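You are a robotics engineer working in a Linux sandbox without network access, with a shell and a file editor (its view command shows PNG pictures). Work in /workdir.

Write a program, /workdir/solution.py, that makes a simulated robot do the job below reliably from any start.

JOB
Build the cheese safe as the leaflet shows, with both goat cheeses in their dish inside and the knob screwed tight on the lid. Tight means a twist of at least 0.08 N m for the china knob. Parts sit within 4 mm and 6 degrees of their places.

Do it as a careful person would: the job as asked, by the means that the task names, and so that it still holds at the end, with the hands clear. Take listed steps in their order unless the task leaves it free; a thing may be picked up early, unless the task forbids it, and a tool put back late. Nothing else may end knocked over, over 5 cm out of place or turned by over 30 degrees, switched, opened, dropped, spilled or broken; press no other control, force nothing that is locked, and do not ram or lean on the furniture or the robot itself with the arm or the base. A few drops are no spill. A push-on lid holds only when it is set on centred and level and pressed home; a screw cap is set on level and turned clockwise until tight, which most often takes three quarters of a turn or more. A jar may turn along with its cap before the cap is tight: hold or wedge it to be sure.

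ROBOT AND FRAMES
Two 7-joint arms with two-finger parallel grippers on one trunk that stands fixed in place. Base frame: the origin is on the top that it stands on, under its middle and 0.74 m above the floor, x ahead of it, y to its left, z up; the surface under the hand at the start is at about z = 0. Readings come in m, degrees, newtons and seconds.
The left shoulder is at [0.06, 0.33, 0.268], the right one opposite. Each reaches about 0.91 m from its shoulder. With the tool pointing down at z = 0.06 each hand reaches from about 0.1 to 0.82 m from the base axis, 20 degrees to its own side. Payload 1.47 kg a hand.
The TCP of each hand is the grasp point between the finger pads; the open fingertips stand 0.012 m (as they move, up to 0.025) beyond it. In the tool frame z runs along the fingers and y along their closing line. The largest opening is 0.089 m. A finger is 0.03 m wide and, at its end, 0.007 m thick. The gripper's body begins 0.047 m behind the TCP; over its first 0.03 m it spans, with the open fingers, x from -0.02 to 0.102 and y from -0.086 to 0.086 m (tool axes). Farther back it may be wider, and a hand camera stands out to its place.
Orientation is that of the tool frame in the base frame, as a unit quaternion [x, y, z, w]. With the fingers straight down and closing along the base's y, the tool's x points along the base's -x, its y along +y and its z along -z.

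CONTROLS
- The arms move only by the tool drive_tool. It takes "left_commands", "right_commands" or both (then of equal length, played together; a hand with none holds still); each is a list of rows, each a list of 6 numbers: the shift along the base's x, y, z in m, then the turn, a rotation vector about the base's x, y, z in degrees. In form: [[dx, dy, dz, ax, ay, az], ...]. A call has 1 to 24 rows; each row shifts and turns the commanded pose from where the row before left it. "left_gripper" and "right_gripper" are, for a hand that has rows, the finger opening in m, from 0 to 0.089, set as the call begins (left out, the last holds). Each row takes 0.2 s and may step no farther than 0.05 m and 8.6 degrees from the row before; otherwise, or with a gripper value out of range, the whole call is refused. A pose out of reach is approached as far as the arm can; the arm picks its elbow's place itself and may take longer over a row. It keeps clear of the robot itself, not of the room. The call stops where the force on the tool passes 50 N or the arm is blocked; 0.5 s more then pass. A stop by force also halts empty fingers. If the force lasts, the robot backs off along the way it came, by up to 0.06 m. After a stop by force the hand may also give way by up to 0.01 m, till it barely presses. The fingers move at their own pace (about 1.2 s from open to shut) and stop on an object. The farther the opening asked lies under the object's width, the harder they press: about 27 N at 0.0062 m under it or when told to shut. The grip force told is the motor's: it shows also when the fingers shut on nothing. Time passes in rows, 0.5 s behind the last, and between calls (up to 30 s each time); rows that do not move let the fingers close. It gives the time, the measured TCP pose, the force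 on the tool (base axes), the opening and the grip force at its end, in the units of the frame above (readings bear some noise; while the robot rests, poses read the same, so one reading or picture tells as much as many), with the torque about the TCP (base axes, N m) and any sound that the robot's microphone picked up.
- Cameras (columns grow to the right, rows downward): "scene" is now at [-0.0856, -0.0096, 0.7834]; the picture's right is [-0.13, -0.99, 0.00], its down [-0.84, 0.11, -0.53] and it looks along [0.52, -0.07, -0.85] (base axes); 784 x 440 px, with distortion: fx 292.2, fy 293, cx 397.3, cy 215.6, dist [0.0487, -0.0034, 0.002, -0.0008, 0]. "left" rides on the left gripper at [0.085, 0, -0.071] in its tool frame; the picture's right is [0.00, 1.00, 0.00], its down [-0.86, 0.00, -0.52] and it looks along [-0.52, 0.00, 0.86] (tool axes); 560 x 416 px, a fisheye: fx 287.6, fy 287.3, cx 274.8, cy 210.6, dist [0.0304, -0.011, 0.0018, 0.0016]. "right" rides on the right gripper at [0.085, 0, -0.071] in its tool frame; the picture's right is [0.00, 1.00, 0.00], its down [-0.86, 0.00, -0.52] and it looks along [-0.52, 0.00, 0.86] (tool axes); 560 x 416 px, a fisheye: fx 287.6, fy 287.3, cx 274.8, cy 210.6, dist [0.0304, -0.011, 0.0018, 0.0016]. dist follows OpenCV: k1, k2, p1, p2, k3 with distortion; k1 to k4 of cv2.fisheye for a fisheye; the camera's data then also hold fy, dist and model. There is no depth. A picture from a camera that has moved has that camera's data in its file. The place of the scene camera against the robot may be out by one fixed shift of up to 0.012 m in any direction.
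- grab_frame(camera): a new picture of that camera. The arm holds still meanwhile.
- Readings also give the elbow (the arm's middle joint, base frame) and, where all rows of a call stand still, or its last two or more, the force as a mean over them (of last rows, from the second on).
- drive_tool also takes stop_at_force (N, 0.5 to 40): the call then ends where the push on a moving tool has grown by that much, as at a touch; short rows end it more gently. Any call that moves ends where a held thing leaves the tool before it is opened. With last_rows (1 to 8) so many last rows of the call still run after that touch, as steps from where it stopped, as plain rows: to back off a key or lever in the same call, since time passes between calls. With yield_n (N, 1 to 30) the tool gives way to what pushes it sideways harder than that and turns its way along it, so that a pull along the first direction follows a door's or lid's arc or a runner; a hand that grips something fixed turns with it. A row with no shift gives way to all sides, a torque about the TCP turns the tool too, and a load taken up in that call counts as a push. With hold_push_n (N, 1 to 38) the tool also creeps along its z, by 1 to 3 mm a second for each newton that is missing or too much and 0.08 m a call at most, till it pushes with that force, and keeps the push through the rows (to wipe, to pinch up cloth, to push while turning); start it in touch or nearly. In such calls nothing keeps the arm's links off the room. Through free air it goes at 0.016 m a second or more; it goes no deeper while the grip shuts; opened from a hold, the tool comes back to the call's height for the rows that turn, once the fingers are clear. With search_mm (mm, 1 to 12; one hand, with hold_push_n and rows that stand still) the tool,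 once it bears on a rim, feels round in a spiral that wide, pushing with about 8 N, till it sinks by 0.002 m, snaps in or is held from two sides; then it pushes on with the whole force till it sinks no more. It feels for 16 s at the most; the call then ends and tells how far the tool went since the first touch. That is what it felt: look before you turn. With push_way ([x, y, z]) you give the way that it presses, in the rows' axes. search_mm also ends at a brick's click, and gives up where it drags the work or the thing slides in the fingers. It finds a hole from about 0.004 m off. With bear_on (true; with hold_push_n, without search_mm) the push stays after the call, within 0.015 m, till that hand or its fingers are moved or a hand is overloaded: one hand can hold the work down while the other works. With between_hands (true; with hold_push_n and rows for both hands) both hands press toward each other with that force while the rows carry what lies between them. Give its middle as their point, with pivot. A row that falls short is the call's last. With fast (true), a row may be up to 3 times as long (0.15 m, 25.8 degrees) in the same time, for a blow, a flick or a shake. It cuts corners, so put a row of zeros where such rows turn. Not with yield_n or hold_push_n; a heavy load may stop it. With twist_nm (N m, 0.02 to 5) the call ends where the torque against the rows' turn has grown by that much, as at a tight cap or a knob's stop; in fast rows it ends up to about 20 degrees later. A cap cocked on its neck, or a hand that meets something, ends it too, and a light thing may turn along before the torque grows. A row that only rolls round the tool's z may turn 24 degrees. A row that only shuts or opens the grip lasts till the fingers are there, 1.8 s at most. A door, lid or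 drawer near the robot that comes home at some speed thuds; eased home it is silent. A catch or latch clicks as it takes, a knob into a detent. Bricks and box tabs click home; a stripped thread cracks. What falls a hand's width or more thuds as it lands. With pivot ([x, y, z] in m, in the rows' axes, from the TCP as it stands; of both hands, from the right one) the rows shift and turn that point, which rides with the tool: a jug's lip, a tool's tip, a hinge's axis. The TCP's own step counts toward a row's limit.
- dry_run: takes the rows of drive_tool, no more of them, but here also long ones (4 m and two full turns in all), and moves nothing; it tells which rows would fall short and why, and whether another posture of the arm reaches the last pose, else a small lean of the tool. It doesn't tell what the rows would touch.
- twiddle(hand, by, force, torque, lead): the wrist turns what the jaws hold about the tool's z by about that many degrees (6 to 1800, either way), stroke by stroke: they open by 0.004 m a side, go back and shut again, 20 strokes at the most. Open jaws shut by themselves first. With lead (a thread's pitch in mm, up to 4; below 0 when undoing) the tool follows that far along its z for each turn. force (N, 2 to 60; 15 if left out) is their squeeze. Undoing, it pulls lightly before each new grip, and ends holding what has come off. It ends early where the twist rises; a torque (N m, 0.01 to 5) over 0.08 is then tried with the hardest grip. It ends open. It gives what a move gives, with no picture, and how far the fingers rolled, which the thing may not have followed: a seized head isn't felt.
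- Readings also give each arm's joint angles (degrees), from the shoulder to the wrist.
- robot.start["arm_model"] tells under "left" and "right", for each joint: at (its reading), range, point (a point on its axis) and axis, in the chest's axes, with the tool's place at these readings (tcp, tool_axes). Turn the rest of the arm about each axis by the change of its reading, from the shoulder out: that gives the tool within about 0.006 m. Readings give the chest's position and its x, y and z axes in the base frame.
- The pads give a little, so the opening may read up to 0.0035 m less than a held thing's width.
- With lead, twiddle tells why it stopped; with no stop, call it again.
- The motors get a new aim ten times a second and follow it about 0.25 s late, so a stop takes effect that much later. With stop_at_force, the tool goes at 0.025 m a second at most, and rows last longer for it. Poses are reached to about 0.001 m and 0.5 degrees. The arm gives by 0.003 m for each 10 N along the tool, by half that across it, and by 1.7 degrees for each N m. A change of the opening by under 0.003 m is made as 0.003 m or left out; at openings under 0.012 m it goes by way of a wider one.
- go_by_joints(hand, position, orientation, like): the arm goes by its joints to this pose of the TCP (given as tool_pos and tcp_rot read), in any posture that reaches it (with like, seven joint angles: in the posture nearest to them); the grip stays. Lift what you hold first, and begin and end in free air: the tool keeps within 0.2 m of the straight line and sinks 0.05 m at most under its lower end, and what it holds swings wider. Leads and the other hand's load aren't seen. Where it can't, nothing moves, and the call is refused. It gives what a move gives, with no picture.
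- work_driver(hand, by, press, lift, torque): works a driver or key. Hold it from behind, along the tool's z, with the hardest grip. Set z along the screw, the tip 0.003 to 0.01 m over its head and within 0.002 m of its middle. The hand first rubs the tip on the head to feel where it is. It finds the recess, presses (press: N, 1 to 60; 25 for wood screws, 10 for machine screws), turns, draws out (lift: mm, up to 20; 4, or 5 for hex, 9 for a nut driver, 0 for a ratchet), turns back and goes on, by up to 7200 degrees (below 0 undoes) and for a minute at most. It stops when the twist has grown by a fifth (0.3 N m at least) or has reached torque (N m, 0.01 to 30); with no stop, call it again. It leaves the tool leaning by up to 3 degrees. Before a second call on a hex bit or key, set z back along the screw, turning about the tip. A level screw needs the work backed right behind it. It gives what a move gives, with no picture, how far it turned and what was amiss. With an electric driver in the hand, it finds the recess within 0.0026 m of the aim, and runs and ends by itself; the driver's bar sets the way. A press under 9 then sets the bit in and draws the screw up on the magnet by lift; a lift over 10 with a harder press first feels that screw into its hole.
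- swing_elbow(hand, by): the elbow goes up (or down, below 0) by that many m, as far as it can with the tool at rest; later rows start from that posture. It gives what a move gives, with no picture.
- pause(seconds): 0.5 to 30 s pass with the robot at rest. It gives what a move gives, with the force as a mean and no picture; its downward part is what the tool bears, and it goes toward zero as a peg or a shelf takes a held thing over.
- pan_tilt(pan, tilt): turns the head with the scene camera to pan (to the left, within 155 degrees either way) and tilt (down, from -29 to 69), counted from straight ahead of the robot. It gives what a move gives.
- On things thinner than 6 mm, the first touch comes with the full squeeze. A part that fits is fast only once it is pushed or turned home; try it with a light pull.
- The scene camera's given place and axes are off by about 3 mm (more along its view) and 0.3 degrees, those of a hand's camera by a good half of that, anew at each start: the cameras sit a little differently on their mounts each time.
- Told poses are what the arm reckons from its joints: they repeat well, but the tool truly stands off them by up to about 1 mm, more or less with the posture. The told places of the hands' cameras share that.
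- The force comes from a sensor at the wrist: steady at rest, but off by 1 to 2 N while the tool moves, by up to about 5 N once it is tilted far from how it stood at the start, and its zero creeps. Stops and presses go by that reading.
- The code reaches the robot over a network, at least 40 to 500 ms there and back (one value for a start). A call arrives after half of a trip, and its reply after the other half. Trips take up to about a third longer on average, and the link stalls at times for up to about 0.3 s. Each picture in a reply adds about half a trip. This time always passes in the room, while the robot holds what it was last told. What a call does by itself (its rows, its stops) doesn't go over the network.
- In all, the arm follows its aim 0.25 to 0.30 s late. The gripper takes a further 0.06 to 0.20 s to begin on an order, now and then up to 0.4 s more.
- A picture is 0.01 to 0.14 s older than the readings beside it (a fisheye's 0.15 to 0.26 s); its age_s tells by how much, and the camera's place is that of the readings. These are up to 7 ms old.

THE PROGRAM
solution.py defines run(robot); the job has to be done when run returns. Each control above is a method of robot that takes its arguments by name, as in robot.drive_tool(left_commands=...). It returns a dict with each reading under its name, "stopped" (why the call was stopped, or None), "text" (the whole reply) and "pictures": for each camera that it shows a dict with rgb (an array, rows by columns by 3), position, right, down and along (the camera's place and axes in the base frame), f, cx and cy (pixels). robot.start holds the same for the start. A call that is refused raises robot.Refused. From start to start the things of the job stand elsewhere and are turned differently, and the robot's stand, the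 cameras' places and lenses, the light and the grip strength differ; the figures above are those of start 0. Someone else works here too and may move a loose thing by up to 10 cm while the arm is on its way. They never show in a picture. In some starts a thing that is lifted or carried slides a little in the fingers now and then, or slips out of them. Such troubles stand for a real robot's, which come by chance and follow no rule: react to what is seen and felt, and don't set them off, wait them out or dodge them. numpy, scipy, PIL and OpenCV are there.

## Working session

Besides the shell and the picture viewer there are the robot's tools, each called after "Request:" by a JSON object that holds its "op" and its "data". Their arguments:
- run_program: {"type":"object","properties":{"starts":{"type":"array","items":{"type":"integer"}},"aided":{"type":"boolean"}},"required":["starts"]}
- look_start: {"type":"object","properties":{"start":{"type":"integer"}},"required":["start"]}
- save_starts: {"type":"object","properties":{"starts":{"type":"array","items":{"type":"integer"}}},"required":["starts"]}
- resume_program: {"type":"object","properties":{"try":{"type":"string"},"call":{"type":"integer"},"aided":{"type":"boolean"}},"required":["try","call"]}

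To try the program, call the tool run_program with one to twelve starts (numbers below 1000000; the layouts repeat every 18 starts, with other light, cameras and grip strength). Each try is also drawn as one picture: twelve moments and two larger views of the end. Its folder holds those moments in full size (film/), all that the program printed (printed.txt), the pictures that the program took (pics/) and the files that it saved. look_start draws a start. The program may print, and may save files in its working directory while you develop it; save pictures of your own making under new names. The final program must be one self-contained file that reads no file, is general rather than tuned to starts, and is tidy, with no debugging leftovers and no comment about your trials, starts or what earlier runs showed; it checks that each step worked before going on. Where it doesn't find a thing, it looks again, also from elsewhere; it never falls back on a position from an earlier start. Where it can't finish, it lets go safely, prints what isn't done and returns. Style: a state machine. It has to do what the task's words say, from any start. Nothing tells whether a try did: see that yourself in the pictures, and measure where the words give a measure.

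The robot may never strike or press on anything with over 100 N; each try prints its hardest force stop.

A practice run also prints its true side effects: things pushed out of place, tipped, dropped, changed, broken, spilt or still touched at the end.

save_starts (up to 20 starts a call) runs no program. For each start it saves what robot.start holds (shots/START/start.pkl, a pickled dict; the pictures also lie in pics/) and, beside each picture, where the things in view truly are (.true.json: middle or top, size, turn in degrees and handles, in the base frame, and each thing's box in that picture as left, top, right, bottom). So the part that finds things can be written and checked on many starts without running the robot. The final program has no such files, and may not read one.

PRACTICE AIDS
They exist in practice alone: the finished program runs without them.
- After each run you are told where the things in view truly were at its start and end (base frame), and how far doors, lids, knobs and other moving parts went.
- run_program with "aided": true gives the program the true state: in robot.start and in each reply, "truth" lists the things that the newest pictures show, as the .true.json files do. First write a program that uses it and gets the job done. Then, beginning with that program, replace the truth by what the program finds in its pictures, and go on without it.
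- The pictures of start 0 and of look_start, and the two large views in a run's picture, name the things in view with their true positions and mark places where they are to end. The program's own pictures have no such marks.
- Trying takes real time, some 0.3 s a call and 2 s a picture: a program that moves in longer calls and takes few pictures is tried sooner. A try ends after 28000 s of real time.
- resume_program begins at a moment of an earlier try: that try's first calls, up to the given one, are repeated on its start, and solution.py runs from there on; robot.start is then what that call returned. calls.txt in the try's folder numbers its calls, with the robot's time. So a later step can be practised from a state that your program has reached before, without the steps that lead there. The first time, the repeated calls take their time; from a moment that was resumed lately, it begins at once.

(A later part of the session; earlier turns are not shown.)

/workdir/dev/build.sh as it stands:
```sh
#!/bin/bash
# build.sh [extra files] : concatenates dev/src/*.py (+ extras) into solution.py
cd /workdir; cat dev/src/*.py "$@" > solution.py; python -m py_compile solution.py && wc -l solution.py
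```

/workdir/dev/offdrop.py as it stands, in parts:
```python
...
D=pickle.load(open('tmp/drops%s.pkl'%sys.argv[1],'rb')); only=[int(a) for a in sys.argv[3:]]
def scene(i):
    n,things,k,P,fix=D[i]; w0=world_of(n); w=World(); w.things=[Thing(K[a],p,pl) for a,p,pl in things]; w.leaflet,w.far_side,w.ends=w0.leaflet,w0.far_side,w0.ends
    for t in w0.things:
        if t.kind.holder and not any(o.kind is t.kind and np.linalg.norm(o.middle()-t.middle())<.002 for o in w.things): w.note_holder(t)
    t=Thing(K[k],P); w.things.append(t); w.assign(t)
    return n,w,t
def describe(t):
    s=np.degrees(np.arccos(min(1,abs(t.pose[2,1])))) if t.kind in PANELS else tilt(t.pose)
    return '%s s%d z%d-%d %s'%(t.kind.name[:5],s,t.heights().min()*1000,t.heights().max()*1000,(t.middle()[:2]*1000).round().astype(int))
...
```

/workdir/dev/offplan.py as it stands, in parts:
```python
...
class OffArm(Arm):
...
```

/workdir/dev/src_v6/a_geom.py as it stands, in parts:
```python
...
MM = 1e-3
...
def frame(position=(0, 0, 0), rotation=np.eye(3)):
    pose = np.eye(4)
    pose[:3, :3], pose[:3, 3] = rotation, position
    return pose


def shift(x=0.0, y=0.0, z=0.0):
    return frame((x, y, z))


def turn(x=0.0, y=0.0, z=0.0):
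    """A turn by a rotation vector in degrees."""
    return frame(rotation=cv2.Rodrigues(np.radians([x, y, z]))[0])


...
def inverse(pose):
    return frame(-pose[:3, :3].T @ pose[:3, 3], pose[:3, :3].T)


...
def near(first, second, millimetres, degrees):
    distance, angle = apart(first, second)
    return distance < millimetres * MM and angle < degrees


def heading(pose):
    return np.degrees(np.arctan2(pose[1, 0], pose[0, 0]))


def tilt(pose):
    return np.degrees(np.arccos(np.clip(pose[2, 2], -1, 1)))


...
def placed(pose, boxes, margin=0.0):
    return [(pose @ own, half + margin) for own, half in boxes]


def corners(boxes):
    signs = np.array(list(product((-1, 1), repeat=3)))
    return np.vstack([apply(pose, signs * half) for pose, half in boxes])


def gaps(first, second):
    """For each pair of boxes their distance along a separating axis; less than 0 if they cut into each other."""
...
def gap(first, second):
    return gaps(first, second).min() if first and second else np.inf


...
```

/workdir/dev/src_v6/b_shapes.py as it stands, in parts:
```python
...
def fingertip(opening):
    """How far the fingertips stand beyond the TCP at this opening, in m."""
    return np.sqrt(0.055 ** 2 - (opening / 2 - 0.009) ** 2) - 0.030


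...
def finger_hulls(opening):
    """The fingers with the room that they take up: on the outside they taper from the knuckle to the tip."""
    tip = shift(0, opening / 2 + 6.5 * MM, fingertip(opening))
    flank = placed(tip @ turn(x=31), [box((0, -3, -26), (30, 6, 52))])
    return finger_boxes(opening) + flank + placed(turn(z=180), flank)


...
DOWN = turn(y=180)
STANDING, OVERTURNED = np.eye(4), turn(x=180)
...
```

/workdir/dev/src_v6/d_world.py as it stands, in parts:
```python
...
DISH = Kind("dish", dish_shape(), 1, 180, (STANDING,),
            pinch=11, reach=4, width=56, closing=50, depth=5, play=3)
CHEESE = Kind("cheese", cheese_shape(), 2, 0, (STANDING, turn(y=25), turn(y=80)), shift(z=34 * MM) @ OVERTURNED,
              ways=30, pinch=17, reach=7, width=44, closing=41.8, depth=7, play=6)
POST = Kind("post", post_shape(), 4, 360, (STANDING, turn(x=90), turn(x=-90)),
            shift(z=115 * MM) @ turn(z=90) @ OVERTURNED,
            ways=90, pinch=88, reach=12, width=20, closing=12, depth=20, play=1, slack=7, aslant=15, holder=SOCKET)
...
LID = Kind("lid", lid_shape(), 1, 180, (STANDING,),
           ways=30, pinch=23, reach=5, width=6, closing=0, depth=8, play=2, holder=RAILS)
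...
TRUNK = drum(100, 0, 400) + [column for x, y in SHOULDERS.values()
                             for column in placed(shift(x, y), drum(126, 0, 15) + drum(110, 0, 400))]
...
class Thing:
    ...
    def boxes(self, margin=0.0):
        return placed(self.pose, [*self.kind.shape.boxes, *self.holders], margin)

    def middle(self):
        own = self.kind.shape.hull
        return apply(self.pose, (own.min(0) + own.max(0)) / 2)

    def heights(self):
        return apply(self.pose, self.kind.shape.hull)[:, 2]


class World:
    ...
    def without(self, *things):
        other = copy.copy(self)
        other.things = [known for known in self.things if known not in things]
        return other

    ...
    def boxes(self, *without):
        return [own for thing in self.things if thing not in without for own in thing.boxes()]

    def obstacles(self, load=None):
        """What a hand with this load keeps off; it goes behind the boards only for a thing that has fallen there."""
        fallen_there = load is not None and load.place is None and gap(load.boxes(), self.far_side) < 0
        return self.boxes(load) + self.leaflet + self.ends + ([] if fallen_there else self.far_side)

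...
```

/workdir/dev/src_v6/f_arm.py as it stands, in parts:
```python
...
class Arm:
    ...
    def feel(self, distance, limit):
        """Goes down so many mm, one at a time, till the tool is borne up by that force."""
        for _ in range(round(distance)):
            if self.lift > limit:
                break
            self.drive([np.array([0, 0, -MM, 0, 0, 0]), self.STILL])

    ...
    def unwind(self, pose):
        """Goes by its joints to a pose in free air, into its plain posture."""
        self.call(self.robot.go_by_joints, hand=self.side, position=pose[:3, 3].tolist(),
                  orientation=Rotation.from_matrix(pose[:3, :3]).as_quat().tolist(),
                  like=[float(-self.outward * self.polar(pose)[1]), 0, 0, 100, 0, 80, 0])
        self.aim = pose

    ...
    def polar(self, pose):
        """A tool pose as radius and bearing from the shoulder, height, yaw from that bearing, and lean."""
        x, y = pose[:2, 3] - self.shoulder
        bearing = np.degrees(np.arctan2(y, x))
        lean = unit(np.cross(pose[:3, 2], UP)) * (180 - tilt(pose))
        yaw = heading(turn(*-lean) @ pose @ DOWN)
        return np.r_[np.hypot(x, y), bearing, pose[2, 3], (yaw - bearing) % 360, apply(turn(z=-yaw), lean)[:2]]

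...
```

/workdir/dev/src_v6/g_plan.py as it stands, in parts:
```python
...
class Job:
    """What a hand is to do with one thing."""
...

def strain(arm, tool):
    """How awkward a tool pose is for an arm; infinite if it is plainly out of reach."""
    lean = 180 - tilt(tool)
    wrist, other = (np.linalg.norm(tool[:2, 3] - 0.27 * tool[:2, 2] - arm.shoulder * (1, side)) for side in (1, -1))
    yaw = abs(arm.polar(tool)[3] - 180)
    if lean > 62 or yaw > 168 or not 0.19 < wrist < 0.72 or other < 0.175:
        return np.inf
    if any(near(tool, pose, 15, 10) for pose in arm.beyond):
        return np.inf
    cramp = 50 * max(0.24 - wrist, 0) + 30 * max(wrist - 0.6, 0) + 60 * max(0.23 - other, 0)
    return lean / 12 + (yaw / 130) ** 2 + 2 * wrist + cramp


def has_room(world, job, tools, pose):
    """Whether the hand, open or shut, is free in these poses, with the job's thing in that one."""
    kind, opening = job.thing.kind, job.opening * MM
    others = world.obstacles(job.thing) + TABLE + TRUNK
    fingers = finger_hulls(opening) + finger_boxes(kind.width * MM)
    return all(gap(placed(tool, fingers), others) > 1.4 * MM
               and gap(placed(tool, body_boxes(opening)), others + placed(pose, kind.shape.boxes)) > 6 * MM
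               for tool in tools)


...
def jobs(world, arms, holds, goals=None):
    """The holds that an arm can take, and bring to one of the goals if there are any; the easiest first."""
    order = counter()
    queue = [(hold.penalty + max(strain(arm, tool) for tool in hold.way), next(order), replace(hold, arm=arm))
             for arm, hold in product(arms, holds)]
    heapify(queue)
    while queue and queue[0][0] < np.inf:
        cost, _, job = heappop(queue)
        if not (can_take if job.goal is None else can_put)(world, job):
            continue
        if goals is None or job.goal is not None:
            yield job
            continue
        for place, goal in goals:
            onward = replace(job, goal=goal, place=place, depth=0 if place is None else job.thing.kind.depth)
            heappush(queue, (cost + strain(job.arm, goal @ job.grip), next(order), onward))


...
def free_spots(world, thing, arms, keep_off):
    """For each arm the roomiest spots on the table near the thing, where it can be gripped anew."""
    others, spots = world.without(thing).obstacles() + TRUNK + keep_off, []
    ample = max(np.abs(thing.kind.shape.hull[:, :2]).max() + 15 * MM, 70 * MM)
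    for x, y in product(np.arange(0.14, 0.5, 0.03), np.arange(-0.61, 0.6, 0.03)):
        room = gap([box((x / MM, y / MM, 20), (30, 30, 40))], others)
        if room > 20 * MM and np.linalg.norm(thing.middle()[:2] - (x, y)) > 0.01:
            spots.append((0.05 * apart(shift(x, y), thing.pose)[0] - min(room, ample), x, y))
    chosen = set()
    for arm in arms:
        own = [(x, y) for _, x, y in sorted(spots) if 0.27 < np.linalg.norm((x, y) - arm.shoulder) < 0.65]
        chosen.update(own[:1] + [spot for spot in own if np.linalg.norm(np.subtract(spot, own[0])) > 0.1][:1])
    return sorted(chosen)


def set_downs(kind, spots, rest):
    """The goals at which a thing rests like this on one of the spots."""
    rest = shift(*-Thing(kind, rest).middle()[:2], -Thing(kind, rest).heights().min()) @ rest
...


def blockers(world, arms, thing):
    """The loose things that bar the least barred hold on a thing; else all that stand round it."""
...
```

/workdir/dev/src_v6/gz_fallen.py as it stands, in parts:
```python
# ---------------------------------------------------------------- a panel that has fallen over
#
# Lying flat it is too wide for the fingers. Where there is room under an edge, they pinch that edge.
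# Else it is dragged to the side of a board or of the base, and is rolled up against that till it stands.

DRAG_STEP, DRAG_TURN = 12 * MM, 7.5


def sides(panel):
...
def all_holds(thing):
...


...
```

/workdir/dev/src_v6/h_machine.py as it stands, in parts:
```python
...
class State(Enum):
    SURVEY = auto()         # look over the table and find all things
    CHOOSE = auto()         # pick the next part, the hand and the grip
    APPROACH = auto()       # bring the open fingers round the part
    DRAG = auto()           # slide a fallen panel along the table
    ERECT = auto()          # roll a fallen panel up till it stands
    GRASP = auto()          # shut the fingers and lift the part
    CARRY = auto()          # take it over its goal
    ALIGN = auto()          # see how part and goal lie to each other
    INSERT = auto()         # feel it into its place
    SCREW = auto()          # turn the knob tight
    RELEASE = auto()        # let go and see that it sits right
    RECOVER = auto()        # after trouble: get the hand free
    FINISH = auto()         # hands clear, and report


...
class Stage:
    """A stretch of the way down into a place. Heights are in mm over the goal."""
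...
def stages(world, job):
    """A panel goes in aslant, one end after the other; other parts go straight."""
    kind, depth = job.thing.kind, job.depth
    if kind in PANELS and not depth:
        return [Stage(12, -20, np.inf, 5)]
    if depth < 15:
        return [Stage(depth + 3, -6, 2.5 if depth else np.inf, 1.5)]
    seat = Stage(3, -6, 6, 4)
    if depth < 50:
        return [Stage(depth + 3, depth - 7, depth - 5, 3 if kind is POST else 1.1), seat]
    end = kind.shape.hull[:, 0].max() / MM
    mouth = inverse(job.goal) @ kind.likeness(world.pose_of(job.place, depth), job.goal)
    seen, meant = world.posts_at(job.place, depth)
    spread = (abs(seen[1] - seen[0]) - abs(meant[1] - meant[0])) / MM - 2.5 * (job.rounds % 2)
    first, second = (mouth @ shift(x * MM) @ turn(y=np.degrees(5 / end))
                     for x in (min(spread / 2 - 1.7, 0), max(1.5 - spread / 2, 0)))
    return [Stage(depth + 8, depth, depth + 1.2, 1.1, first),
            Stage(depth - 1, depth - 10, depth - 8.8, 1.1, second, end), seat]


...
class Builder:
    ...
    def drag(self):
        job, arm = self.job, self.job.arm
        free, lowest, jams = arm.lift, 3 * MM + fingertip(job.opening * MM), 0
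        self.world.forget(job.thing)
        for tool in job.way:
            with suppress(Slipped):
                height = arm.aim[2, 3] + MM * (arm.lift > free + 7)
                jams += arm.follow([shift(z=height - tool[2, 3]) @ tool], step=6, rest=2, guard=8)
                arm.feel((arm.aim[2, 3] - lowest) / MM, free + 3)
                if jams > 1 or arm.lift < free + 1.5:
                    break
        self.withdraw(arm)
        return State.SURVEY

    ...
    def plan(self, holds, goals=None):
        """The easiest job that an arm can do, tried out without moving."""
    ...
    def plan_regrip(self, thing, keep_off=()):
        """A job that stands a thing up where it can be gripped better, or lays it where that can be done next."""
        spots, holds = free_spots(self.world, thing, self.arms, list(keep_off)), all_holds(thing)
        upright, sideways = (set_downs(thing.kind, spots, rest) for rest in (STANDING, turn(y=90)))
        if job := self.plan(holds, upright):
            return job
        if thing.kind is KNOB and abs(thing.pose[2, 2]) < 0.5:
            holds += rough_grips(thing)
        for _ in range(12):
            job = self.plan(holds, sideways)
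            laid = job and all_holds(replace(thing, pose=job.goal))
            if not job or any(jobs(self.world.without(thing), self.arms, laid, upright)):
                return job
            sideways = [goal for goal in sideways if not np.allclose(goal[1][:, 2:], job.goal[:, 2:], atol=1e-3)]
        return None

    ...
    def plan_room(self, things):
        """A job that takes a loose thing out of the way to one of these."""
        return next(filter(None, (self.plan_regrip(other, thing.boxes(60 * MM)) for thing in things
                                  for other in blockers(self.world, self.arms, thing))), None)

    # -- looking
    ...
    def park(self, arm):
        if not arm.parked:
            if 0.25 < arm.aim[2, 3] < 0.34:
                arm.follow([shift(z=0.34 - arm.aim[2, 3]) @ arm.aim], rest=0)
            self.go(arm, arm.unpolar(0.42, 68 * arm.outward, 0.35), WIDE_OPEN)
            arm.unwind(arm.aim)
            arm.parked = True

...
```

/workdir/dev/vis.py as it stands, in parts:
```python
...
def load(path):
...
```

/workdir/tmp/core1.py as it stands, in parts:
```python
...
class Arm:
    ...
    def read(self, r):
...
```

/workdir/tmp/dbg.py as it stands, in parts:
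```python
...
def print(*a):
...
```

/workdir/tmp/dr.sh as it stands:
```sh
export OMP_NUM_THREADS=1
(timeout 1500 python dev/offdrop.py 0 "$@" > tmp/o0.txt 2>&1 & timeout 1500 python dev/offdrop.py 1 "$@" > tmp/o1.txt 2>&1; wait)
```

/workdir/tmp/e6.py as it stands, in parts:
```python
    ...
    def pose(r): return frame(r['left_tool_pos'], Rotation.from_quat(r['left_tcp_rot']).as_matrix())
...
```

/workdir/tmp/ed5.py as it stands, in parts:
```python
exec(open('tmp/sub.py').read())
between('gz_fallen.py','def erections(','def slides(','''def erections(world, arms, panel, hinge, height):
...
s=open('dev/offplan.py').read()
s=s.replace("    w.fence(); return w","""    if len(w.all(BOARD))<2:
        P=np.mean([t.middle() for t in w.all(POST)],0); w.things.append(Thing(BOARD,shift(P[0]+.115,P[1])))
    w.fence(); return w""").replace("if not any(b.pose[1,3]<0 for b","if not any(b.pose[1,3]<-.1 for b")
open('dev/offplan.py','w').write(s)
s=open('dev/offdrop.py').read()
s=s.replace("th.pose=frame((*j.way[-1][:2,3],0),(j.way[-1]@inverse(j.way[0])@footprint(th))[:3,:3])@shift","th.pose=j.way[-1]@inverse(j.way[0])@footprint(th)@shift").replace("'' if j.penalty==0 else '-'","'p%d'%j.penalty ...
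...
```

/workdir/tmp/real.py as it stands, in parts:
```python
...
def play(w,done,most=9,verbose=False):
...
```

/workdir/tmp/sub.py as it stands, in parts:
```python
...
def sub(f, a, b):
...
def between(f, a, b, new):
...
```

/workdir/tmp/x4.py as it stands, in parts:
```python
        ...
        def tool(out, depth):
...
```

Request:
{"op": "resume_program", "data": {"try": "041_start89", "call": 685}}

```text
start 89: the program ran to its end; ended at 1317 s after 17 calls; force stops 0; side effects: cs short0 is still touched; picture: runs/042_start89/film.png
truly, at the start (base frame, m): cheese safe base middle [0.375, -0.084, 0.013], turned -106.0 degrees; grooved post middle [0.275, 0.29, 0.068], turned -90.0 degrees; grooved post middle [0.275, 0.23, 0.068], turned 0.0 degrees; grooved post middle [0.275, 0.17, 0.068], turned -90.0 degrees; grooved post middle [0.275, 0.11, 0.068], turned 0.0 degrees; long gauze panel middle [0.505, 0.255, 0.057], turned -90.0 degrees; long gauze panel middle [0.405, 0.255, 0.057], turned -90.0 degrees; short gauze panel middle [0.455, 0.125, 0.057], turned -90.0 degrees; short gauze panel middle [0.35, 0.125, 0.057], turned -90.0 degrees; blue stoneware dish middle [0.35, -0.296, 0.018], turned 88.0 degrees; goat cheese middle [0.352, -0.473, 0.027], turned 95.0 degrees; goat cheese middle [0.19, -0.45, 0.017], turned -60.0 degrees; cheese safe lid middle [0.468, -0.36, 0.036], turned -90.0 degrees; china knob middle [0.199, -0.306, 0.016], turned 177.0 degrees; panel board middle [0.39, 0.2, 0.015], turned -90.0 degrees; lid board middle [0.39, -0.36, 0.011], turned -90.0 degrees
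truly, at the end (base frame, m): cheese safe base middle [0.375, -0.084, 0.013], turned -106.0 degrees; grooved post middle [0.448, -0.027, 0.064], turned 164.0 degrees; grooved post middle [0.408, -0.171, 0.064], turned 74.0 degrees; grooved post middle [0.343, 0.003, 0.064], turned -106.0 degrees; grooved post middle [0.302, -0.141, 0.064], turned -15.0 degrees; long gauze panel middle [0.428, -0.098, 0.073], turned -105.0 degrees; long gauze panel middle [0.322, -0.068, 0.073], turned -105.0 degrees; short gauze panel middle [0.355, -0.156, 0.077], turned 164.0 degrees; short gauze panel middle [0.395, -0.012, 0.073], turned -16.0 degrees; blue stoneware dish middle [0.374, -0.083, 0.029], turned 74.0 degrees; goat cheese middle [0.366, -0.109, 0.047], turned 170.0 degrees; goat cheese middle [0.381, -0.055, 0.047], turned 15.0 degrees; cheese safe lid middle [0.169, -0.07, 0.014], turned -30.0 degrees; china knob middle [0.199, -0.306, 0.016], turned 177.0 degrees; lid board middle [0.39, -0.36, 0.011], turned -90.0 degrees; small red t-shirt middle [0.661, -0.071, 0.032], its own corners (two of the hem, then the upper outer ends) [[0.576, -0.086, 0.002], [0.653, -0.067, 0.001], [0.709, -0.169, 0.001], [0.604, 0.003, 0.001]], the middle of its top edge [0.751, -0.099, 0.002], 21% lying open
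start [ 8.5 -1.2 84.1  1.8  5.7 -0.1] F [-1.1 -0.2  0.3] M [100.  50. -20.]
top [ 0.4  0.2 79.8  0.2  0.2  0.1] F [-1.7  0.  -0.1] M [130. 120. -20.]
h60 False [ 0.2  0.2 60.5  0.2  0.4  0.1] F [-3.6  0.6  1.5] M [150. 210.   0.]
h40 False [ 1.  -0.1 40.5  0.1 -0.1 -0. ] F [-0.2 -0.6  0.3] M [ 90. -30. -30.]
h30 False [ 0.7 -0.2 30.2  0.1 -0.1 -0. ] F [-0.2 -0.3  0.1] M [ 70. -10. -20.]
h25 False [ 0.9 -0.1 25.2  0.1 -0.1 -0. ] F [-0.3 -0.5  0.2] M [ 80. -30. -10.]
h20 False [ 0.8 -0.1 20.3  0.1 -0.1 -0. ] F [-0.2 -0.6  0.2] M [ 90. -10. -20.]
h15 False [ 0.8 -0.  15.2  0.1 -0.1 -0. ] F [-0.3 -0.7  0.2] M [ 90. -30. -20.]
h10 False [ 0.5 -0.4 10.   0.1 -0.1 -0. ] F [-0.2 -0.5  0.1] M [100. -40. -20.]
top [ 0.7  0.4 79.4 -0.3 -0.1 -0. ] F [-0.4 -0.4  0.2] M [ 90. -50. -30.]
['time: 1314.8', "right joints allow a turn about the tool's z of: [170.0, -220.0]"]
yield [ 0.4 -0.1  4.1 -0.3 -0.1 -0. ] F [-0.2 -0.4  0.2] M [ 80. -30. -20.]
rest [ 0.5 -0.1  3.9 -0.3 -0.1 -0. ] F [-0.1 -0.3  0.1] M [ 70. -20. -20.]
```

```bash
cd /workdir && cat tmp/sub.py && cat dev/offdrop.py && python - <<'E'
exec(open('tmp/sub.py').read())
sub('h_','''            Stage(depth - 1, depth - 10, depth - 8.8, 1.1, second, end), seat]''','''            Stage(depth - 1, depth - 10, depth - 8.8, 1.1, second, end), Stage(depth - 20, depth - 20, depth - 17, 4), seat]''')
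sub('h_','''    """A panel goes in aslant, one end after the other; other parts go straight."""''','''    """A panel goes in aslant, one end after the other, and is then straightened; other parts go straight."""''')
sub('h_','''            arm.unwind(arm.aim)
            arm.parked = True''','''            with suppress(Trouble):
                arm.unwind(arm.aim)
            arm.parked = True''')
E
dev/build.sh
```

```text
import glob
def _p(f): return glob.glob('/workdir/dev/src/'+f+'*')[0]
def sub(f, a, b):
    p=_p(f); s=open(p).read()
    assert s.count(a)==1, (f,a,s.count(a))
    open(p,'w').write(s.replace(a,b))
def between(f, a, b, new):
    p=_p(f); s=open(p).read()
    i=s.index(a); j=s.index(b,i) if b else len(s)
    open(p,'w').write(s[:i]+new+s[j:])
# offline planner coverage on modelled drops: offdrop.py part kinds [index...]
exec(open('tmp/real.py').read().split("if __name__=='__main__':")[0])
D=pickle.load(open('tmp/drops%s.pkl'%sys.argv[1],'rb')); only=[int(a) for a in sys.argv[3:]]
def scene(i):
    n,things,k,P,fix=D[i]; w0=world_of(n); w=World(); w.things=[Thing(K[a],p,pl) for a,p,pl in things]; w.leaflet,w.far_side,w.ends=w0.leaflet,w0.far_side,w0.ends
    for t in w0.things:
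        if t.kind.holder and not any(o.kind is t.kind and np.linalg.norm(o.middle()-t.middle())<.002 for o in w.things): w.note_holder(t)
    t=Thing(K[k],P); w.things.append(t); w.assign(t)
    return n,w,t
def describe(t):
    s=np.degrees(np.arccos(min(1,abs(t.pose[2,1])))) if t.kind in PANELS else tilt(t.pose)
    return '%s s%d z%d-%d %s'%(t.kind.name[:5],s,t.heights().min()*1000,t.heights().max()*1000,(t.middle()[:2]*1000).round().astype(int))
if __name__=='__main__':
  ok=tot=0
  for i in range(len(D)):
    if not any(s in D[i][2] for s in sys.argv[2].split(',')) or (only and i not in only) or i%int(os.environ.get("STRIDE",1)): continue
    n,w,t=scene(i)
    if t.place is not None or (abs(t.pose[2,2])>.9995 and t.heights().min()<.012 and not only): continue
    t0=time.time(); d=describe(t); tot+=1; out=play(w,lambda:t.place is not None,12); out=[o for o in out if '*' in o or 'drag' in o or 'erect' in o or o=='FAIL' or o is out[-1]]
    ok+=t.place is not None
    print(i,'L%d'%n,d,' '.join(out),'%.0fs'%(time.time()-t0),flush=True)
  print('ok',ok,'of',tot)
1982 solution.py
```

```bash
cd /workdir && cat tmp/real.py && export OMP_NUM_THREADS=1 && STRIDE=1 bash tmp/dr.sh knob,cheese,dish,lid; cat tmp/o0.txt tmp/o1.txt | grep -E "FAIL|^ok"; wc -l tmp/o0.txt tmp/o1.txt
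```

```text
# planner on real scenes: real.py run:look ...
import sys; args=sys.argv[1:]
src=open('dev/offplan.py').read(); exec(src[:src.index('for n in list(range(18))')])
K={k.name:k for k in KINDS}
def real_world(d,n=None):
    import re
    n=n or max(int(re.findall(r'world(\d+)',f)[0]) for f in glob.glob(d+'/world*.pkl'))
    W=pickle.load(open(d+'/world%d.pkl'%n,'rb')); w=World(); w.things=[Thing(K[a],p,pl,h) for (a,p,pl),h in zip(W[1],W[4])]; w.leaflet,w.far_side=W[2:4]; w.ends=[box((300,y/MM+o,-5),(2000,200,10)) for y,o in zip(sorted(b.pose[1,3] for b in w.all(BOARD)),(-390,390))]; return w
def play(w,done,most=9,verbose=False):
    b=Builder.__new__(Builder); b.arms=[OffArm('right'),OffArm('left')]; b.world=w; b.tight=False; b.jobs_begun=b.troubles=0; out=[]
    while not done() and len(out)<most:
        try: b.choose()
        except Trouble as e: out.append('FAIL'); break
        j=b.job; th=j.thing; lean=180-tilt(j.way[0]); w.note_holder(th)
        if j.deed is State.DRAG:
            th.pose=j.way[-1]@inverse(j.way[0])@footprint(th)@shift(0,.0475,.003)@LYING; out.append('drag%d%s'%(len(j.way),'p%d'%j.penalty))
        elif j.deed is State.ERECT:
            h=(j.way[-1]-j.way[0])[2,3]; own=next(o for o,tall,_ in sides(th) if abs(tall-h)<.001); th.pose=frame((*j.way[-1][:2,3],0),(j.way[-1]@DOWN)[:3,:3])@inverse(own); out.append('erect%d'%(h*1000))
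        else:
            th.pose=j.goal
            if th.kind is KNOB and 60<tilt(th.pose)<120: th.pose=lying_knob(th)
            w.assign(th)
            out.append(th.kind.name[:2]+j.arm.side[0].upper()+('pinch' if len(j.way)>1 else '')+'%d/%d'%(round(lean),round(180-tilt(j.goal@j.grip)))+('*t%d'%round(tilt(j.goal))+(str((th.middle()[:2]*1000).round().astype(int)) if verbose else '') if j.place is None else ''))
    return out
def lying_knob(th):
    R=turn(z=np.degrees(np.arctan2(th.pose[1,2],th.pose[0,2])))@turn(y=74); t=Thing(KNOB,R)
    return shift(*(th.middle()-t.middle())[:2],-t.heights().min())@R
if __name__=='__main__':
  for a in args:
    r,_,n=a.partition(':'); d=glob.glob('runs/'+r)[0]; w=real_world(d,int(n or 0)); first=w.open_places()[0]; k=PLACES[first].kind; t0=time.time()
    print(a,' '.join(play(w,lambda:not w.open_places(k),verbose=True)),'%.0fs'%(time.time()-t0),flush=True)
Still running in the background as job /tmp/bash_jobs.1000/ae4d6ccd2911 (pid 30218).
```

```bash
cd /workdir && awk 'length>120{print FILENAME": "FNR": "length}' dev/src/*.py; python -m pyflakes solution.py 2>&1 | head; cat tmp/o0.txt tmp/o1.txt | cut -c1-120 | head -70
```

```text
dev/src/b_shapes.py: 139: 121
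dev/src/c_vision.py: 297: 121
dev/src/c_vision.py: 300: 121
dev/src/gz_fallen.py: 149: 121
dev/src/h_machine.py: 54: 124
dev/src/h_machine.py: 326: 121
python3.13: No module named pyflakes
0 L0 dish s30 z0-48 [ 351 -243] liR0/0*t0 knR15/15*t0 FAIL 5s
1 L0 dish s0 z25-41 [ 354 -217] diR0/0 0s
2 L0 chees s89 z9-53 [ 350 -326] chR8/0*t90 chL45/45 44s
4 L0 chees s25 z1-47 [ 392 -258] chR26/0 3s
30 L0 lid s0 z21-49 [ 459 -393] liR0/0 1s
31 L0 lid s0 z21-49 [ 459 -394] liR0/0 1s
33 L0 knob s71 z10-42 [ 317 -294] knR21/60*t0 knR0/0 5s
34 L2 dish s0 z25-41 [380 -71] diR0/0 0s
35 L2 dish s0 z25-41 [386 -55] diR0/0 0s
36 L2 chees s0 z25-59 [383 -59] chR0/0 3s
64 L2 lid s0 z21-49 [ 469 -260] liR0/0 1s
65 L2 lid s43 z9-174 [ 439 -110] liR44/0 3s
68 L4 dish s12 z0-29 [ 294 -214] diR19/15*t0 diR0/0 2s
69 L4 dish s19 z0-34 [ 298 -227] diR20/0 0s
70 L4 chees s18 z27-70 [ 305 -118] chR18/0 2s
71 L4 chees s16 z27-69 [ 306 -119] chR17/0 4s
72 L4 chees s16 z27-69 [ 329 -110] chR17/0 2s
98 L4 lid s0 z21-49 [ 368 -360] liR0/0 1s
99 L4 lid s9 z3-51 [ 370 -272] liR9/0 1s
100 L4 knob s71 z0-32 [ 367 -199] knR0/18*t90 knR14/60*t0 knR0/0 15s
102 L6 dish s0 z25-41 [ 313 -132] diR0/0 0s
106 L6 chees s90 z0-43 [ 367 -186] chL61/30*t0 chR0/0 20s
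107 L6 chees s90 z0-43 [ 375 -132] chR11/0*t90 chL30/60*t0 chR0/0 60s
132 L6 lid s0 z21-49 [ 435 -357] liR0/0 1s
133 L6 lid s0 z21-49 [ 436 -357] liR0/0 1s
134 L6 knob s71 z129-162 [281 -67] knR27/45*t0 knR0/0 5s
135 L6 knob s71 z0-32 [ 298 -194] knR18/0*t90 knR14/60*t0 knR0/0 11s
138 L8 chees s21 z1-46 [ 344 -402] chR21/0 4s
139 L8 chees s21 z1-46 [ 346 -401] chR22/0 4s
166 L8 lid s0 z21-49 [ 470 -253] liR0/0 1s
167 L8 lid s0 z120-148 [332   2] liL0/0 1s
168 L8 knob s0 z129-160 [312 -60] knR0/0 0s
170 L10 dish s48 z1-73 [ 378 -235] liR0/0*t0 chR0/0*t0 knR30/60*t90 chR0/0*t0 FAIL 92s
174 L10 chees s126 z5-56 [ 416 -221] chR24/30 7s
200 L10 lid s0 z120-148 [ 458 -122] liR0/0 1s
201 L10 lid s33 z13-128 [ 489 -257] liR33/0 3s
204 L10 knob s89 z0-29 [163 -57] knR1/0*t90 knR14/60*t0 knR0/0 12s
205 L10 knob s89 z0-29 [162 -56] knR0/0*t90 knR14/60*t0 knR0/0 12s
207 L10 knob s71 z0-32 [291 -57] knL42/30*t0 knR0/0 5s
210 L12 dish s14 z0-31 [ 335 -161] diR15/0 0s
212 L12 chees s89 z10-53 [ 329 -423] chR49/45 8s
213 L12 chees s0 z37-71 [ 406 -231] chR0/0 3s
214 L12 chees s22 z1-46 [ 176 -413] chR16/30 5s
215 L12 chees s0 z37-71 [ 391 -251] chR0/0 2s
240 L12 lid s0 z21-49 [ 417 -300] liR0/0 1s
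241 L12 lid s1 z18-48 [ 405 -174] liR1/0 1s
242 L12 knob s71 z9-42 [ 341 -366] knR12/60*t0 knR0/0 5s
246 L14 dish s0 z25-41 [306 -58] diR0/0 0s
247 L14 dish s7 z9-42 [ 305 -142] diR23/15*t0 diR0/0 2s
248 L14 chees s0 z37-71 [ 364 -174] chR0/0 4s
250 L14 chees s90 z0-43 [437   6] FAIL 135s
276 L14 lid s32 z9-137 [ 398 -137] liR17/15 3s
277 L14 lid s0 z21-49 [ 416 -260] liR0/0 1s
280 L16 dish s25 z0-64 [ 330 -170] diR26/0 0s
281 L16 dish s0 z25-41 [318 -67] diR0/0 0s
283 L16 chees s90 z9-53 [ 312 -325] chR8/0*t90 chL45/45 21s
310 L16 lid s0 z120-148 [324 -74] liR0/0 1s
311 L16 lid s0 z120-148 [338 -86] liR0/0 1s
312 L16 knob s71 z0-32 [ 280 -198] knR15/13*t90 knR14/60*t0 knR0/0 30s
0 L1 dish s14 z9-54 [ 282 -223] diR14/0 1s
4 L1 chees s15 z1-43 [ 166 -381] chR19/30 5s
5 L1 chees s15 z1-42 [ 165 -382] chR19/30 5s
7 L1 chees s0 z25-59 [269 -67] chR0/0 2s
32 L1 lid s0 z21-49 [ 418 -310] liR0/0 1s
33 L1 lid s47 z9-123 [ 352 -165] liR47/0 3s
40 L3 chees s90 z0-43 [543 -50] chL60/30 8s
66 L3 lid s36 z9-134 [451 -81] liR37/0 4s
67 L3 lid s0 z120-148 [407  -8] liL0/0 1s
70 L5 dish s0 z25-41 [362  20] diL0/0 0s
74 L5 chees s0 z37-71 [ 435 -254] chR0/0 2s
```

```bash
cd /workdir; cat tmp/o0.txt tmp/o1.txt | grep -E "FAIL|^ok"; wc -l tmp/o0.txt tmp/o1.txt; tail -n +12 tmp/o1.txt | cut -c1-120
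```

```text
0 L0 dish s30 z0-48 [ 351 -243] liR0/0*t0 knR15/15*t0 FAIL 5s
170 L10 dish s48 z1-73 [ 378 -235] liR0/0*t0 chR0/0*t0 knR30/60*t90 chR0/0*t0 FAIL 92s
250 L14 chees s90 z0-43 [437   6] FAIL 135s
ok 57 of 60
  61 tmp/o0.txt
  19 tmp/o1.txt
  80 total
75 L5 chees s0 z37-71 [ 439 -209] chR0/0 2s
100 L5 lid s0 z21-49 [ 467 -261] liR0/0 1s
101 L5 lid s0 z21-49 [ 467 -262] liR0/0 1s
105 L7 dish s0 z25-41 [303 -68] diL0/0 0s
106 L7 chees s0 z37-71 [ 349 -229] chR0/0 3s
108 L7 chees s90 z25-69 [284   8] shL0/0*t0 chR45/45 131s
134 L7 lid s0 z21-49 [ 411 -302] liR0/0 1s
135 L7 lid s0 z21-49 [ 411 -301] liR0/0 1s
```

```bash
cd /workdir && pkill -f offdrop.py; cat > tmp/l1.py <<'E'
import sys; sys.argv=['x','1','x']
exec(open('dev/offdrop.py').read().split("if __name__=='__main__':\n  ok")[0])
for i in range(135,len(D)):
    if D[i][2] in ('china knob','knob','cheese','dish','lid') :
        n,w,t=scene(i)
        if t.place is None and not (abs(t.pose[2,2])>.9995 and t.heights().min()<.012): print(i,n,describe(t))
E
python tmp/l1.py | head -8
```

```text
135 7 lid s0 z21-49 [ 411 -301]
141 9 dish s37 z9-56 [ 275 -300]
142 9 chees s90 z26-69 [ 303 -124]
143 9 chees s0 z36-70 [ 239 -105]
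170 9 lid s0 z21-49 [ 370 -360]
171 9 lid s6 z0-37 [ 373 -220]
172 9 knob s99 z0-31 [ 304 -215]
176 11 dish s46 z0-51 [340 -78]
```

```bash
cd /workdir && cat > tmp/l2.py <<'E'
import sys,cProfile,pstats,signal; part,idx=sys.argv[1],int(sys.argv[2]); sys.argv=['x',part,'x']
exec(open('dev/offdrop.py').read().split("if __name__=='__main__':\n  ok")[0])
n,w,t=scene(idx)
print([(o.kind.name,round(gap(o.boxes(),t.boxes())*1000)) for o in w.things if o is not t and gap(o.boxes(),t.boxes())<.04], t.pose[2,:3].round(2))
for name in ('plan_regrip','plan_room','plan_for'):
    def wrap(name):
        f=getattr(Builder,name)
        def g(s,*a,**k):
            t0=time.time(); r=f(s,*a,**k); print(name,a[0].kind.name if name=='plan_regrip' else '',bool(r),'%.0fs'%(time.time()-t0),flush=True); return r
        setattr(Builder,name,g)
    wrap(name)
def stop(*a): raise KeyboardInterrupt
signal.signal(signal.SIGALRM,stop); signal.alarm(150)
pr=cProfile.Profile(); pr.enable()
try: print(play(w,lambda:t.place is not None,12))
except KeyboardInterrupt: pass
pr.disable(); pstats.Stats(pr).sort_stats('cumtime').print_stats(22)
E
export OMP_NUM_THREADS=1; (python tmp/l2.py 1 141 > tmp/o1.txt 2>&1 & python tmp/l2.py 0 250 > tmp/o0.txt 2>&1; wait); cut -c1-150 tmp/o1.txt | grep -v "^$" | head -42; cut -c1-150 tmp/o0.txt | grep -v "^$"| head -32
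```

```text
[('base', 37), ('cheese', 32), ('lid', 0), ('board', 0)] [-0.    0.61  0.8 ]
plan_regrip dish False 0s
plan_for  False 1s
plan_for  False 0s
         187622022 function calls (186691585 primitive calls) in 149.631 seconds
   Ordered by: cumulative time
   List reduced from 213 to 22 due to restriction <22>
   ncalls  tottime  percall  cumtime  percall filename:lineno(function)
        1    0.000    0.000  150.000  150.000 <string>:9(play)
        1    0.000    0.000  150.000  150.000 /workdir/dev/src/h_machine.py:113(choose)
      5/3    0.000    0.000  150.000   50.000 /workdir/tmp/l2.py:8(g)
914476/31    0.136    0.000  149.985    4.838 {built-in method builtins.next}
        2    0.001    0.000  149.598   74.799 /workdir/dev/src/h_machine.py:335(plan_regrip)
       14    2.557    0.183  149.421   10.673 /workdir/dev/src/g_plan.py:123(jobs)
        1    0.000    0.000  149.314  149.314 /workdir/dev/src/h_machine.py:357(plan_room)
        1    0.000    0.000  149.314  149.314 /workdir/dev/src/h_machine.py:359(<genexpr>)
        7    0.115    0.016  146.657   20.951 /workdir/dev/src/h_machine.py:311(plan)
   914441    2.094    0.000  117.248    0.000 /workdir/dev/src/g_plan.py:90(strain)
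   914453   11.323    0.000   95.626    0.000 /workdir/dev/src/f_arm.py:119(polar)
    56810    0.178    0.000   18.990    0.000 /workdir/dev/src/a_geom.py:129(gap)
  1848190    2.990    0.000   18.696    0.000 /workdir/dev/src/a_geom.py:50(turn)
    56810    7.816    0.000   18.674    0.000 /workdir/dev/src/a_geom.py:116(gaps)
     3783    0.047    0.000   13.658    0.004 /workdir/dev/src/g_plan.py:113(can_take)
  2743323    6.937    0.000   13.503    0.000 /workdir/dev/src/g_plan.py:93(<genexpr>)
     3786    0.032    0.000   13.447    0.004 /workdir/dev/src/g_plan.py:103(has_room)
[('base', 24)] [ 0.67 -0.74  0.  ]
plan_regrip cheese False 128s
plan_for  False 135s
plan_for  False 0s
plan_room  False 2s
['FAIL']
         117316502 function calls (116642524 primitive calls) in 136.390 seconds
   Ordered by: cumulative time
   List reduced from 212 to 22 due to restriction <22>
   ncalls  tottime  percall  cumtime  percall filename:lineno(function)
        1    0.000    0.000  136.604  136.604 <string>:9(play)
        1    0.000    0.000  136.604  136.604 /workdir/dev/src/h_machine.py:113(choose)
      4/3    0.004    0.001  136.604   45.535 /workdir/tmp/l2.py:8(g)
485037/32    0.078    0.000  136.493    4.265 {built-in method builtins.next}
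        2    0.002    0.001  134.985   67.492 /workdir/dev/src/h_machine.py:351(plan_for)
      124    1.023    0.008  133.933    1.080 /workdir/dev/src/g_plan.py:123(jobs)
        1    0.019    0.019  128.298  128.298 /workdir/dev/src/h_machine.py:335(plan_regrip)
116353/92585    0.081    0.000   67.865    0.001 {built-in method builtins.any}
       15    0.081    0.005   65.894    4.393 /workdir/dev/src/h_machine.py:311(plan)
   484992    1.288    0.000   62.649    0.000 /workdir/dev/src/g_plan.py:90(strain)
    31542    0.149    0.000   59.652    0.002 /workdir/dev/src/g_plan.py:103(has_room)
   106017    0.801    0.000   55.748    0.001 /workdir/dev/src/a_geom.py:129(gap)
   106017   23.767    0.000   54.657    0.001 /workdir/dev/src/a_geom.py:116(gaps)
   485136    6.028    0.000   50.742    0.000 /workdir/dev/src/f_arm.py:119(polar)
    31543    0.025    0.000   48.862    0.002 {built-in method builtins.all}
    70748    0.217    0.000   48.857    0.001 /workdir/dev/src/g_plan.py:108(<genexpr>)
    23186    0.221    0.000   48.574    0.002 /workdir/dev/src/g_plan.py:113(can_take)
745378/580174    0.247    0.000   34.100    0.000 {built-in method builtins.max}
   532224    0.180    0.000   33.878    0.000 /workdir/dev/src/g_plan.py:126(<genexpr>)
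     8356    0.124    0.000   17.104    0.002 /workdir/dev/src/g_plan.py:117(can_put)
```

```bash
cd /workdir && python - <<'E'
exec(open('tmp/sub.py').read())
between('g_','def strain(','def has_room','''def strain(arm, tool):
    """How awkward a tool pose is for an arm; infinite if it is plainly out of reach."""
    if tool[2, 2] > -np.cos(np.radians(62)):
        return np.inf
    wrist, other = (np.hypot(*tool[:2, 3] - 0.27 * tool[:2, 2] - arm.shoulder * (1, side)) for side in (1, -1))
    if not 0.19 < wrist < 0.72 or other < 0.175 or any(near(tool, pose, 15, 10) for pose in arm.beyond):
        return np.inf
    yaw = abs(arm.polar(tool)[3] - 180)
    cramp = 50 * max(0.24 - wrist, 0) + 30 * max(wrist - 0.6, 0) + 60 * max(0.23 - other, 0)
    return (180 - tilt(tool)) / 12 + (yaw / 130) ** 2 + 2 * wrist + cramp if yaw <= 168 else np.inf


''')
sub('g_','''            onward = replace(job, goal=goal, place=place, depth=0 if place is None else job.thing.kind.depth)
            heappush(queue, (cost + strain(job.arm, goal @ job.grip), next(order), onward))''','''            if (total := cost + strain(job.arm, goal @ job.grip)) < np.inf:
                onward = replace(job, goal=goal, place=place, depth=0 if place is None else job.thing.kind.depth)
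                heappush(queue, (total, next(order), onward))''')
sub('h_','''        if job := self.plan(holds, upright):
            return job
''','''        if (job := self.plan(holds, upright)) or len(thing.kind.rests) == 1:
            return job
''')
E
dev/build.sh; cat > tmp/l3.py <<'E'
import sys; part,idx=sys.argv[1],int(sys.argv[2]); sys.argv=['x',part,'x']
exec(open('dev/offdrop.py').read().split("if __name__=='__main__':\n  ok")[0])
n,w,t=scene(idx); arms=[OffArm('right'),OffArm('left')]
print([(o.kind.name[:5],(o.middle()[:2]*1000).round().astype(int).tolist()) for o in w.things])
spots=free_spots(w,t,arms,[]); print(np.round(spots,2))
side=set_downs(t.kind,spots,turn(y=90)); up=set_downs(t.kind,spots,STANDING)
t0=time.time(); print(len(list(jobs(w,arms,all_holds(t)))),time.time()-t0)
for pl,g in side[::12]:
    j=next(jobs(w.without(t),arms,all_holds(replace(t,pose=g)),up),None)
    print((Thing(t.kind,g).middle()[:2]*1000).round(),g[:2,2].round(1),bool(j),bool(next(jobs(w,arms,all_holds(t),[s for s in side if np.allclose(s[1][:,2:],g[:,2:])]),None)),flush=True)
E
timeout 500 python tmp/l3.py 0 250
```

```text
1982 solution.py
[('base', [286, 14]), ('post', [225, 390]), ('post', [225, 330]), ('post', [225, 270]), ('post', [225, 210]), ('long ', [455, 355]), ('long ', [355, 355]), ('short', [405, 225]), ('short', [300, 225]), ('dish', [286, 14]), ('chees', [261, 26]), ('lid', [417, -260]), ('knob', [101, -113]), ('board', [340, 300]), ('board', [339, -260]), ('chees', [437, 6])]
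[[ 0.44 -0.04]
 [ 0.44  0.11]]
344 3.7607522010803223
[440. -40.] [1. 0.] False True
[440. -40.] [0.9 0.5] False True
[440. -40.] [0.5 0.9] False True
[440. -40.] [0. 1.] False False
[440. -40.] [-0.5  0.9] False True
[440. -40.] [-0.9  0.5] False True
[440. -40.] [-1.  0.] False True
[440. -40.] [-0.9 -0.5] False True
[440. -40.] [-0.5 -0.9] False True
[440. -40.] [-0. -1.] False False
[440. -40.] [ 0.5 -0.9] False True
[440. -40.] [ 0.9 -0.5] False True
[440. 110.] [1. 0.] False True
[440. 110.] [0.9 0.5] False True
[440. 110.] [0.5 0.9] False True
[440. 110.] [0. 1.] False True
[440. 110.] [-0.5  0.9] False True
[440. 110.] [-0.9  0.5] False True
[440. 110.] [-1.  0.] False True
[440. 110.] [-0.9 -0.5] False True
[440. 110.] [-0.5 -0.9] False True
[440. 110.] [-0. -1.] False True
[440. 110.] [ 0.5 -0.9] False True
[440. 110.] [ 0.9 -0.5] False True
```

```bash
cd /workdir && python - <<'E'
exec(open('tmp/sub.py').read())
sub('g_','''        chosen.update(own[:1] + [spot for spot in own if np.linalg.norm(np.subtract(spot, own[0])) > 0.1][:1])
''','''        for spacing in (0.1, 0.2, 0.2):
            chosen.update(own[:1])
            own = [spot for spot in own if np.linalg.norm(np.subtract(spot, own[0])) > spacing]
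''')
sub('gz','''# ---------------------------------------------------------------- a panel that has fallen over
#
# Lying flat it is too wide for the fingers. Where there is room under an edge, they pinch that edge.
# Else it is dragged to the side of a board or of the base, and is rolled up against that till it stands.

DRAG_STEP, DRAG_TURN = 12 * MM, 7.5

''','''# ---------------------------------------------------------------- things that have fallen
#
# A thing that lies too cramped to be gripped is dragged into the open, with the fingertips pressed on it.
# A panel that lies flat is too wide for the fingers. Where there is room under an edge, they pinch that edge.
# Else it is dragged to the side of a board or of the base, and is rolled up against that till it stands.

DRAG_STEP, DRAG_TURN = 12 * MM, 7.5


def tows(world, thing):
    """The ways of dragging a thing straight to where it has more room."""
    others = [own for own in world.without(thing).obstacles() + TRUNK
              if corners([own])[:, 2].max() > thing.heights().min() + 4 * MM]
    before, presses = gaps(thing.boxes(), others), []
    for yaw in range(0, 360, 30):
        tool = frame(thing.middle()) @ turn(z=yaw) @ DOWN
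        while gap(placed(tool, finger_hulls(0)), thing.boxes()) < 3 * MM:
            tool = shift(z=MM) @ tool
        presses.append(tool)
    for bearing in np.radians(range(0, 360, 15)):
        path = [np.eye(4)]
        for length in DRAG_STEP * np.arange(1, 13):
            path.append(shift(length * np.cos(bearing), length * np.sin(bearing)))
            room = gaps(placed(path[-1], thing.boxes()), others)
            if (room < np.minimum(before, 4 * MM) - 3 * MM).any():
                break
            if len(path) > 3 and room.min() > max(before.min(), 0) + 10 * MM:
                penalty = length / 0.1 - min(room.min(), 50 * MM) / (5 * MM)
                for tool in presses:
                    yield Job(thing, thing.pose, [step @ tool for step in path], np.eye(4), 0, penalty, State.DRAG)

''')
sub('h_','''        """A job that takes a loose thing out of the way to one of these."""
        return next(filter(None, (self.plan_regrip(other, thing.boxes(60 * MM)) for thing in things
                                  for other in blockers(self.world, self.arms, thing))), None)
''','''        """A job that takes a loose thing out of the way to one of these, or else drags one of them clear."""
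        clearings = (self.plan_regrip(other, thing.boxes(60 * MM)) for thing in things
                     for other in blockers(self.world, self.arms, thing))
        return (next(filter(None, clearings), None)
                or self.plan([hold for thing in things for hold in tows(self.world, thing)]))
''')
sub('h_','''        free, lowest, jams = arm.lift, 3 * MM + fingertip(job.opening * MM), 0
''','''        free, lowest, jams = arm.lift, 3 * MM + fingertip(job.opening * MM), 0
        press = 1.6 if job.thing.kind is CHEESE else 3
''')
sub('h_','''MM * (arm.lift > free + 7)''','''MM * (arm.lift > free + 2.3 * press)''')
sub('h_','''step=6, rest=2, guard=8)
                arm.feel((arm.aim[2, 3] - lowest) / MM, free + 3)
                if jams > 1 or arm.lift < free + 1.5:''','''step=6, rest=2, guard=2.7 * press)
                arm.feel((arm.aim[2, 3] - lowest) / MM, free + press)
                if jams > 1 or arm.lift < free + press / 2:''')
sub('h_','''# slide a fallen panel along the table''','''# slide a fallen part along the table''')
s=open('tmp/real.py').read()
s=s.replace("        if j.deed is State.DRAG:\n","""        if j.deed is State.DRAG and j.opening==0:
            th.pose=j.way[-1]@inverse(j.way[0])@th.pose
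            if th.kind is DISH or th.kind is LID: th.pose=shift(*th.middle()[:2])@turn(z=heading(th.pose))
            if th.kind is POST: th.pose=shift(*th.middle()[:2],.01)@turn(z=np.degrees(np.arctan2(th.pose[1,2],th.pose[0,2])))@turn(y=90)@shift(z=-.0575)
            if gap(th.boxes(),w.boxes(th))<0: th.pose=shift(z=.01)@th.pose
            out.append('dragtow%d p%.1f'%(len(j.way),j.penalty))
        elif j.deed is State.DRAG:\n""")
open('tmp/real.py','w').write(s)
E
dev/build.sh; export OMP_NUM_THREADS=1; (timeout 500 python dev/offdrop.py 0 knob,cheese,dish,lid,post 0 170 250 8 176 > tmp/o0.txt 2>&1 & timeout 500 python dev/offdrop.py 1 knob,cheese,dish,lid,post 14 108 141 142 176 > tmp/o1.txt 2>&1; wait); cat tmp/o0.txt tmp/o1.txt
```

```text
2011 solution.py
0 L0 dish s30 z0-48 [ 351 -243] liR0/0*t0 knR15/15*t0 FAIL 3s
8 L0 post s90 z0-19 [373   5] shL0/0*t0 shR0/0*t0 FAIL 17s
170 L10 dish s48 z1-73 [ 378 -235] liR0/0*t0 chR0/0*t0 knR30/60*t90 chR0/0*t0 dragtow11 p-3.9 diR0/0 39s
176 L10 post s90 z0-19 [468  46] shL0/0*t0 shL0/0*t0 FAIL 18s
250 L14 chees s90 z0-43 [437   6] chR12/0*t90 chR45/45 24s
ok 2 of 5
14 L1 post s65 z0-73 [450  63] shL0/0*t0 FAIL 10s
108 L7 chees s90 z25-69 [284   8] chR30/60*t0 chR0/0 10s
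141 L9 dish s37 z9-56 [ 275 -300] chR0/0*t0 chR15/15*t0 dragtow13 p-4.4 diR0/0 43s
142 L9 chees s90 z26-69 [ 303 -124] chL45/45 6s
176 L11 dish s46 z0-51 [340 -78] liR0/0*t0 liR0/0*t0 liL0/0*t0 liL0/0*t0 liL0/0*t0 liL0/0*t0 liL0/0*t0 liL0/0*t0 liL0/0*t0 liL0/0*t0 liL0/0*t0 liL0/0*t0 16s
ok 3 of 5
```

```bash
cd /workdir && cat > tmp/l4.py <<'E'
import sys; cases=sys.argv[1:]
import pickle
sys.argv=['x','0','x']
exec(open('dev/offdrop.py').read().split("if __name__=='__main__':\n  ok")[0])
tiles=[]
for c in cases:
    part,idx=c.split(':'); D=pickle.load(open('tmp/drops%s.pkl'%part,'rb')); n,w,t=scene(int(idx)); arms=[OffArm('right'),OffArm('left')]
    T=list(tows(w,t)); print(c,describe(t),'tows',len(T),'feasible',len(list(islice(jobs(w,arms,T),30))),[(o.kind.name[:5],round(gap(o.boxes(),t.boxes())*1000)) for o in w.things if o is not t and gap(o.boxes(),t.boxes())<.04],'far',round(gap(t.boxes(),w.far_side)*1000))
    im=np.full((400,400,3),255,np.uint8); c0=t.middle()
    for bx,col in [(b,(0,0,0)) for b in w.without(t).obstacles()+TRUNK]+[(b,(0,0,255)) for b in t.boxes()]:
        p=corners([bx]); px=np.c_[200-(p[:,1]-c0[1])*1000,200-(p[:,0]-c0[0])*1000].astype(np.int32); cv2.polylines(im,[cv2.convexHull(px)],True,col,1)
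    tiles.append(im)
cv2.imwrite('tmp/v.png',np.vstack([np.hstack(tiles[:3]),np.hstack((tiles[3:]+[tiles[0]*0]*3)[:3])]))
E
python tmp/l4.py 0:0 0:8 0:176 1:14 1:176
```

```text
0:0 dish s30 z0-48 [ 351 -243] tows 0 feasible 0 [('base', 0), ('lid', 30), ('board', 0)] far 131
0:8 post s90 z0-19 [373   5] tows 36 feasible 0 [('base', 21), ('post', 34), ('short', 21), ('short', 9), ('board', 1)] far 101
0:176 post s90 z0-19 [468  46] tows 0 feasible 0 [('base', 14), ('short', 18), ('board', 7)] far 13
1:14 post s65 z0-73 [450  63] tows 0 feasible 0 [('base', 15), ('post', 0), ('short', 22), ('board', 0)] far 34
1:176 dish s46 z0-51 [340 -78] tows 36 feasible 30 [('base', 0), ('board', 22)] far 155
```

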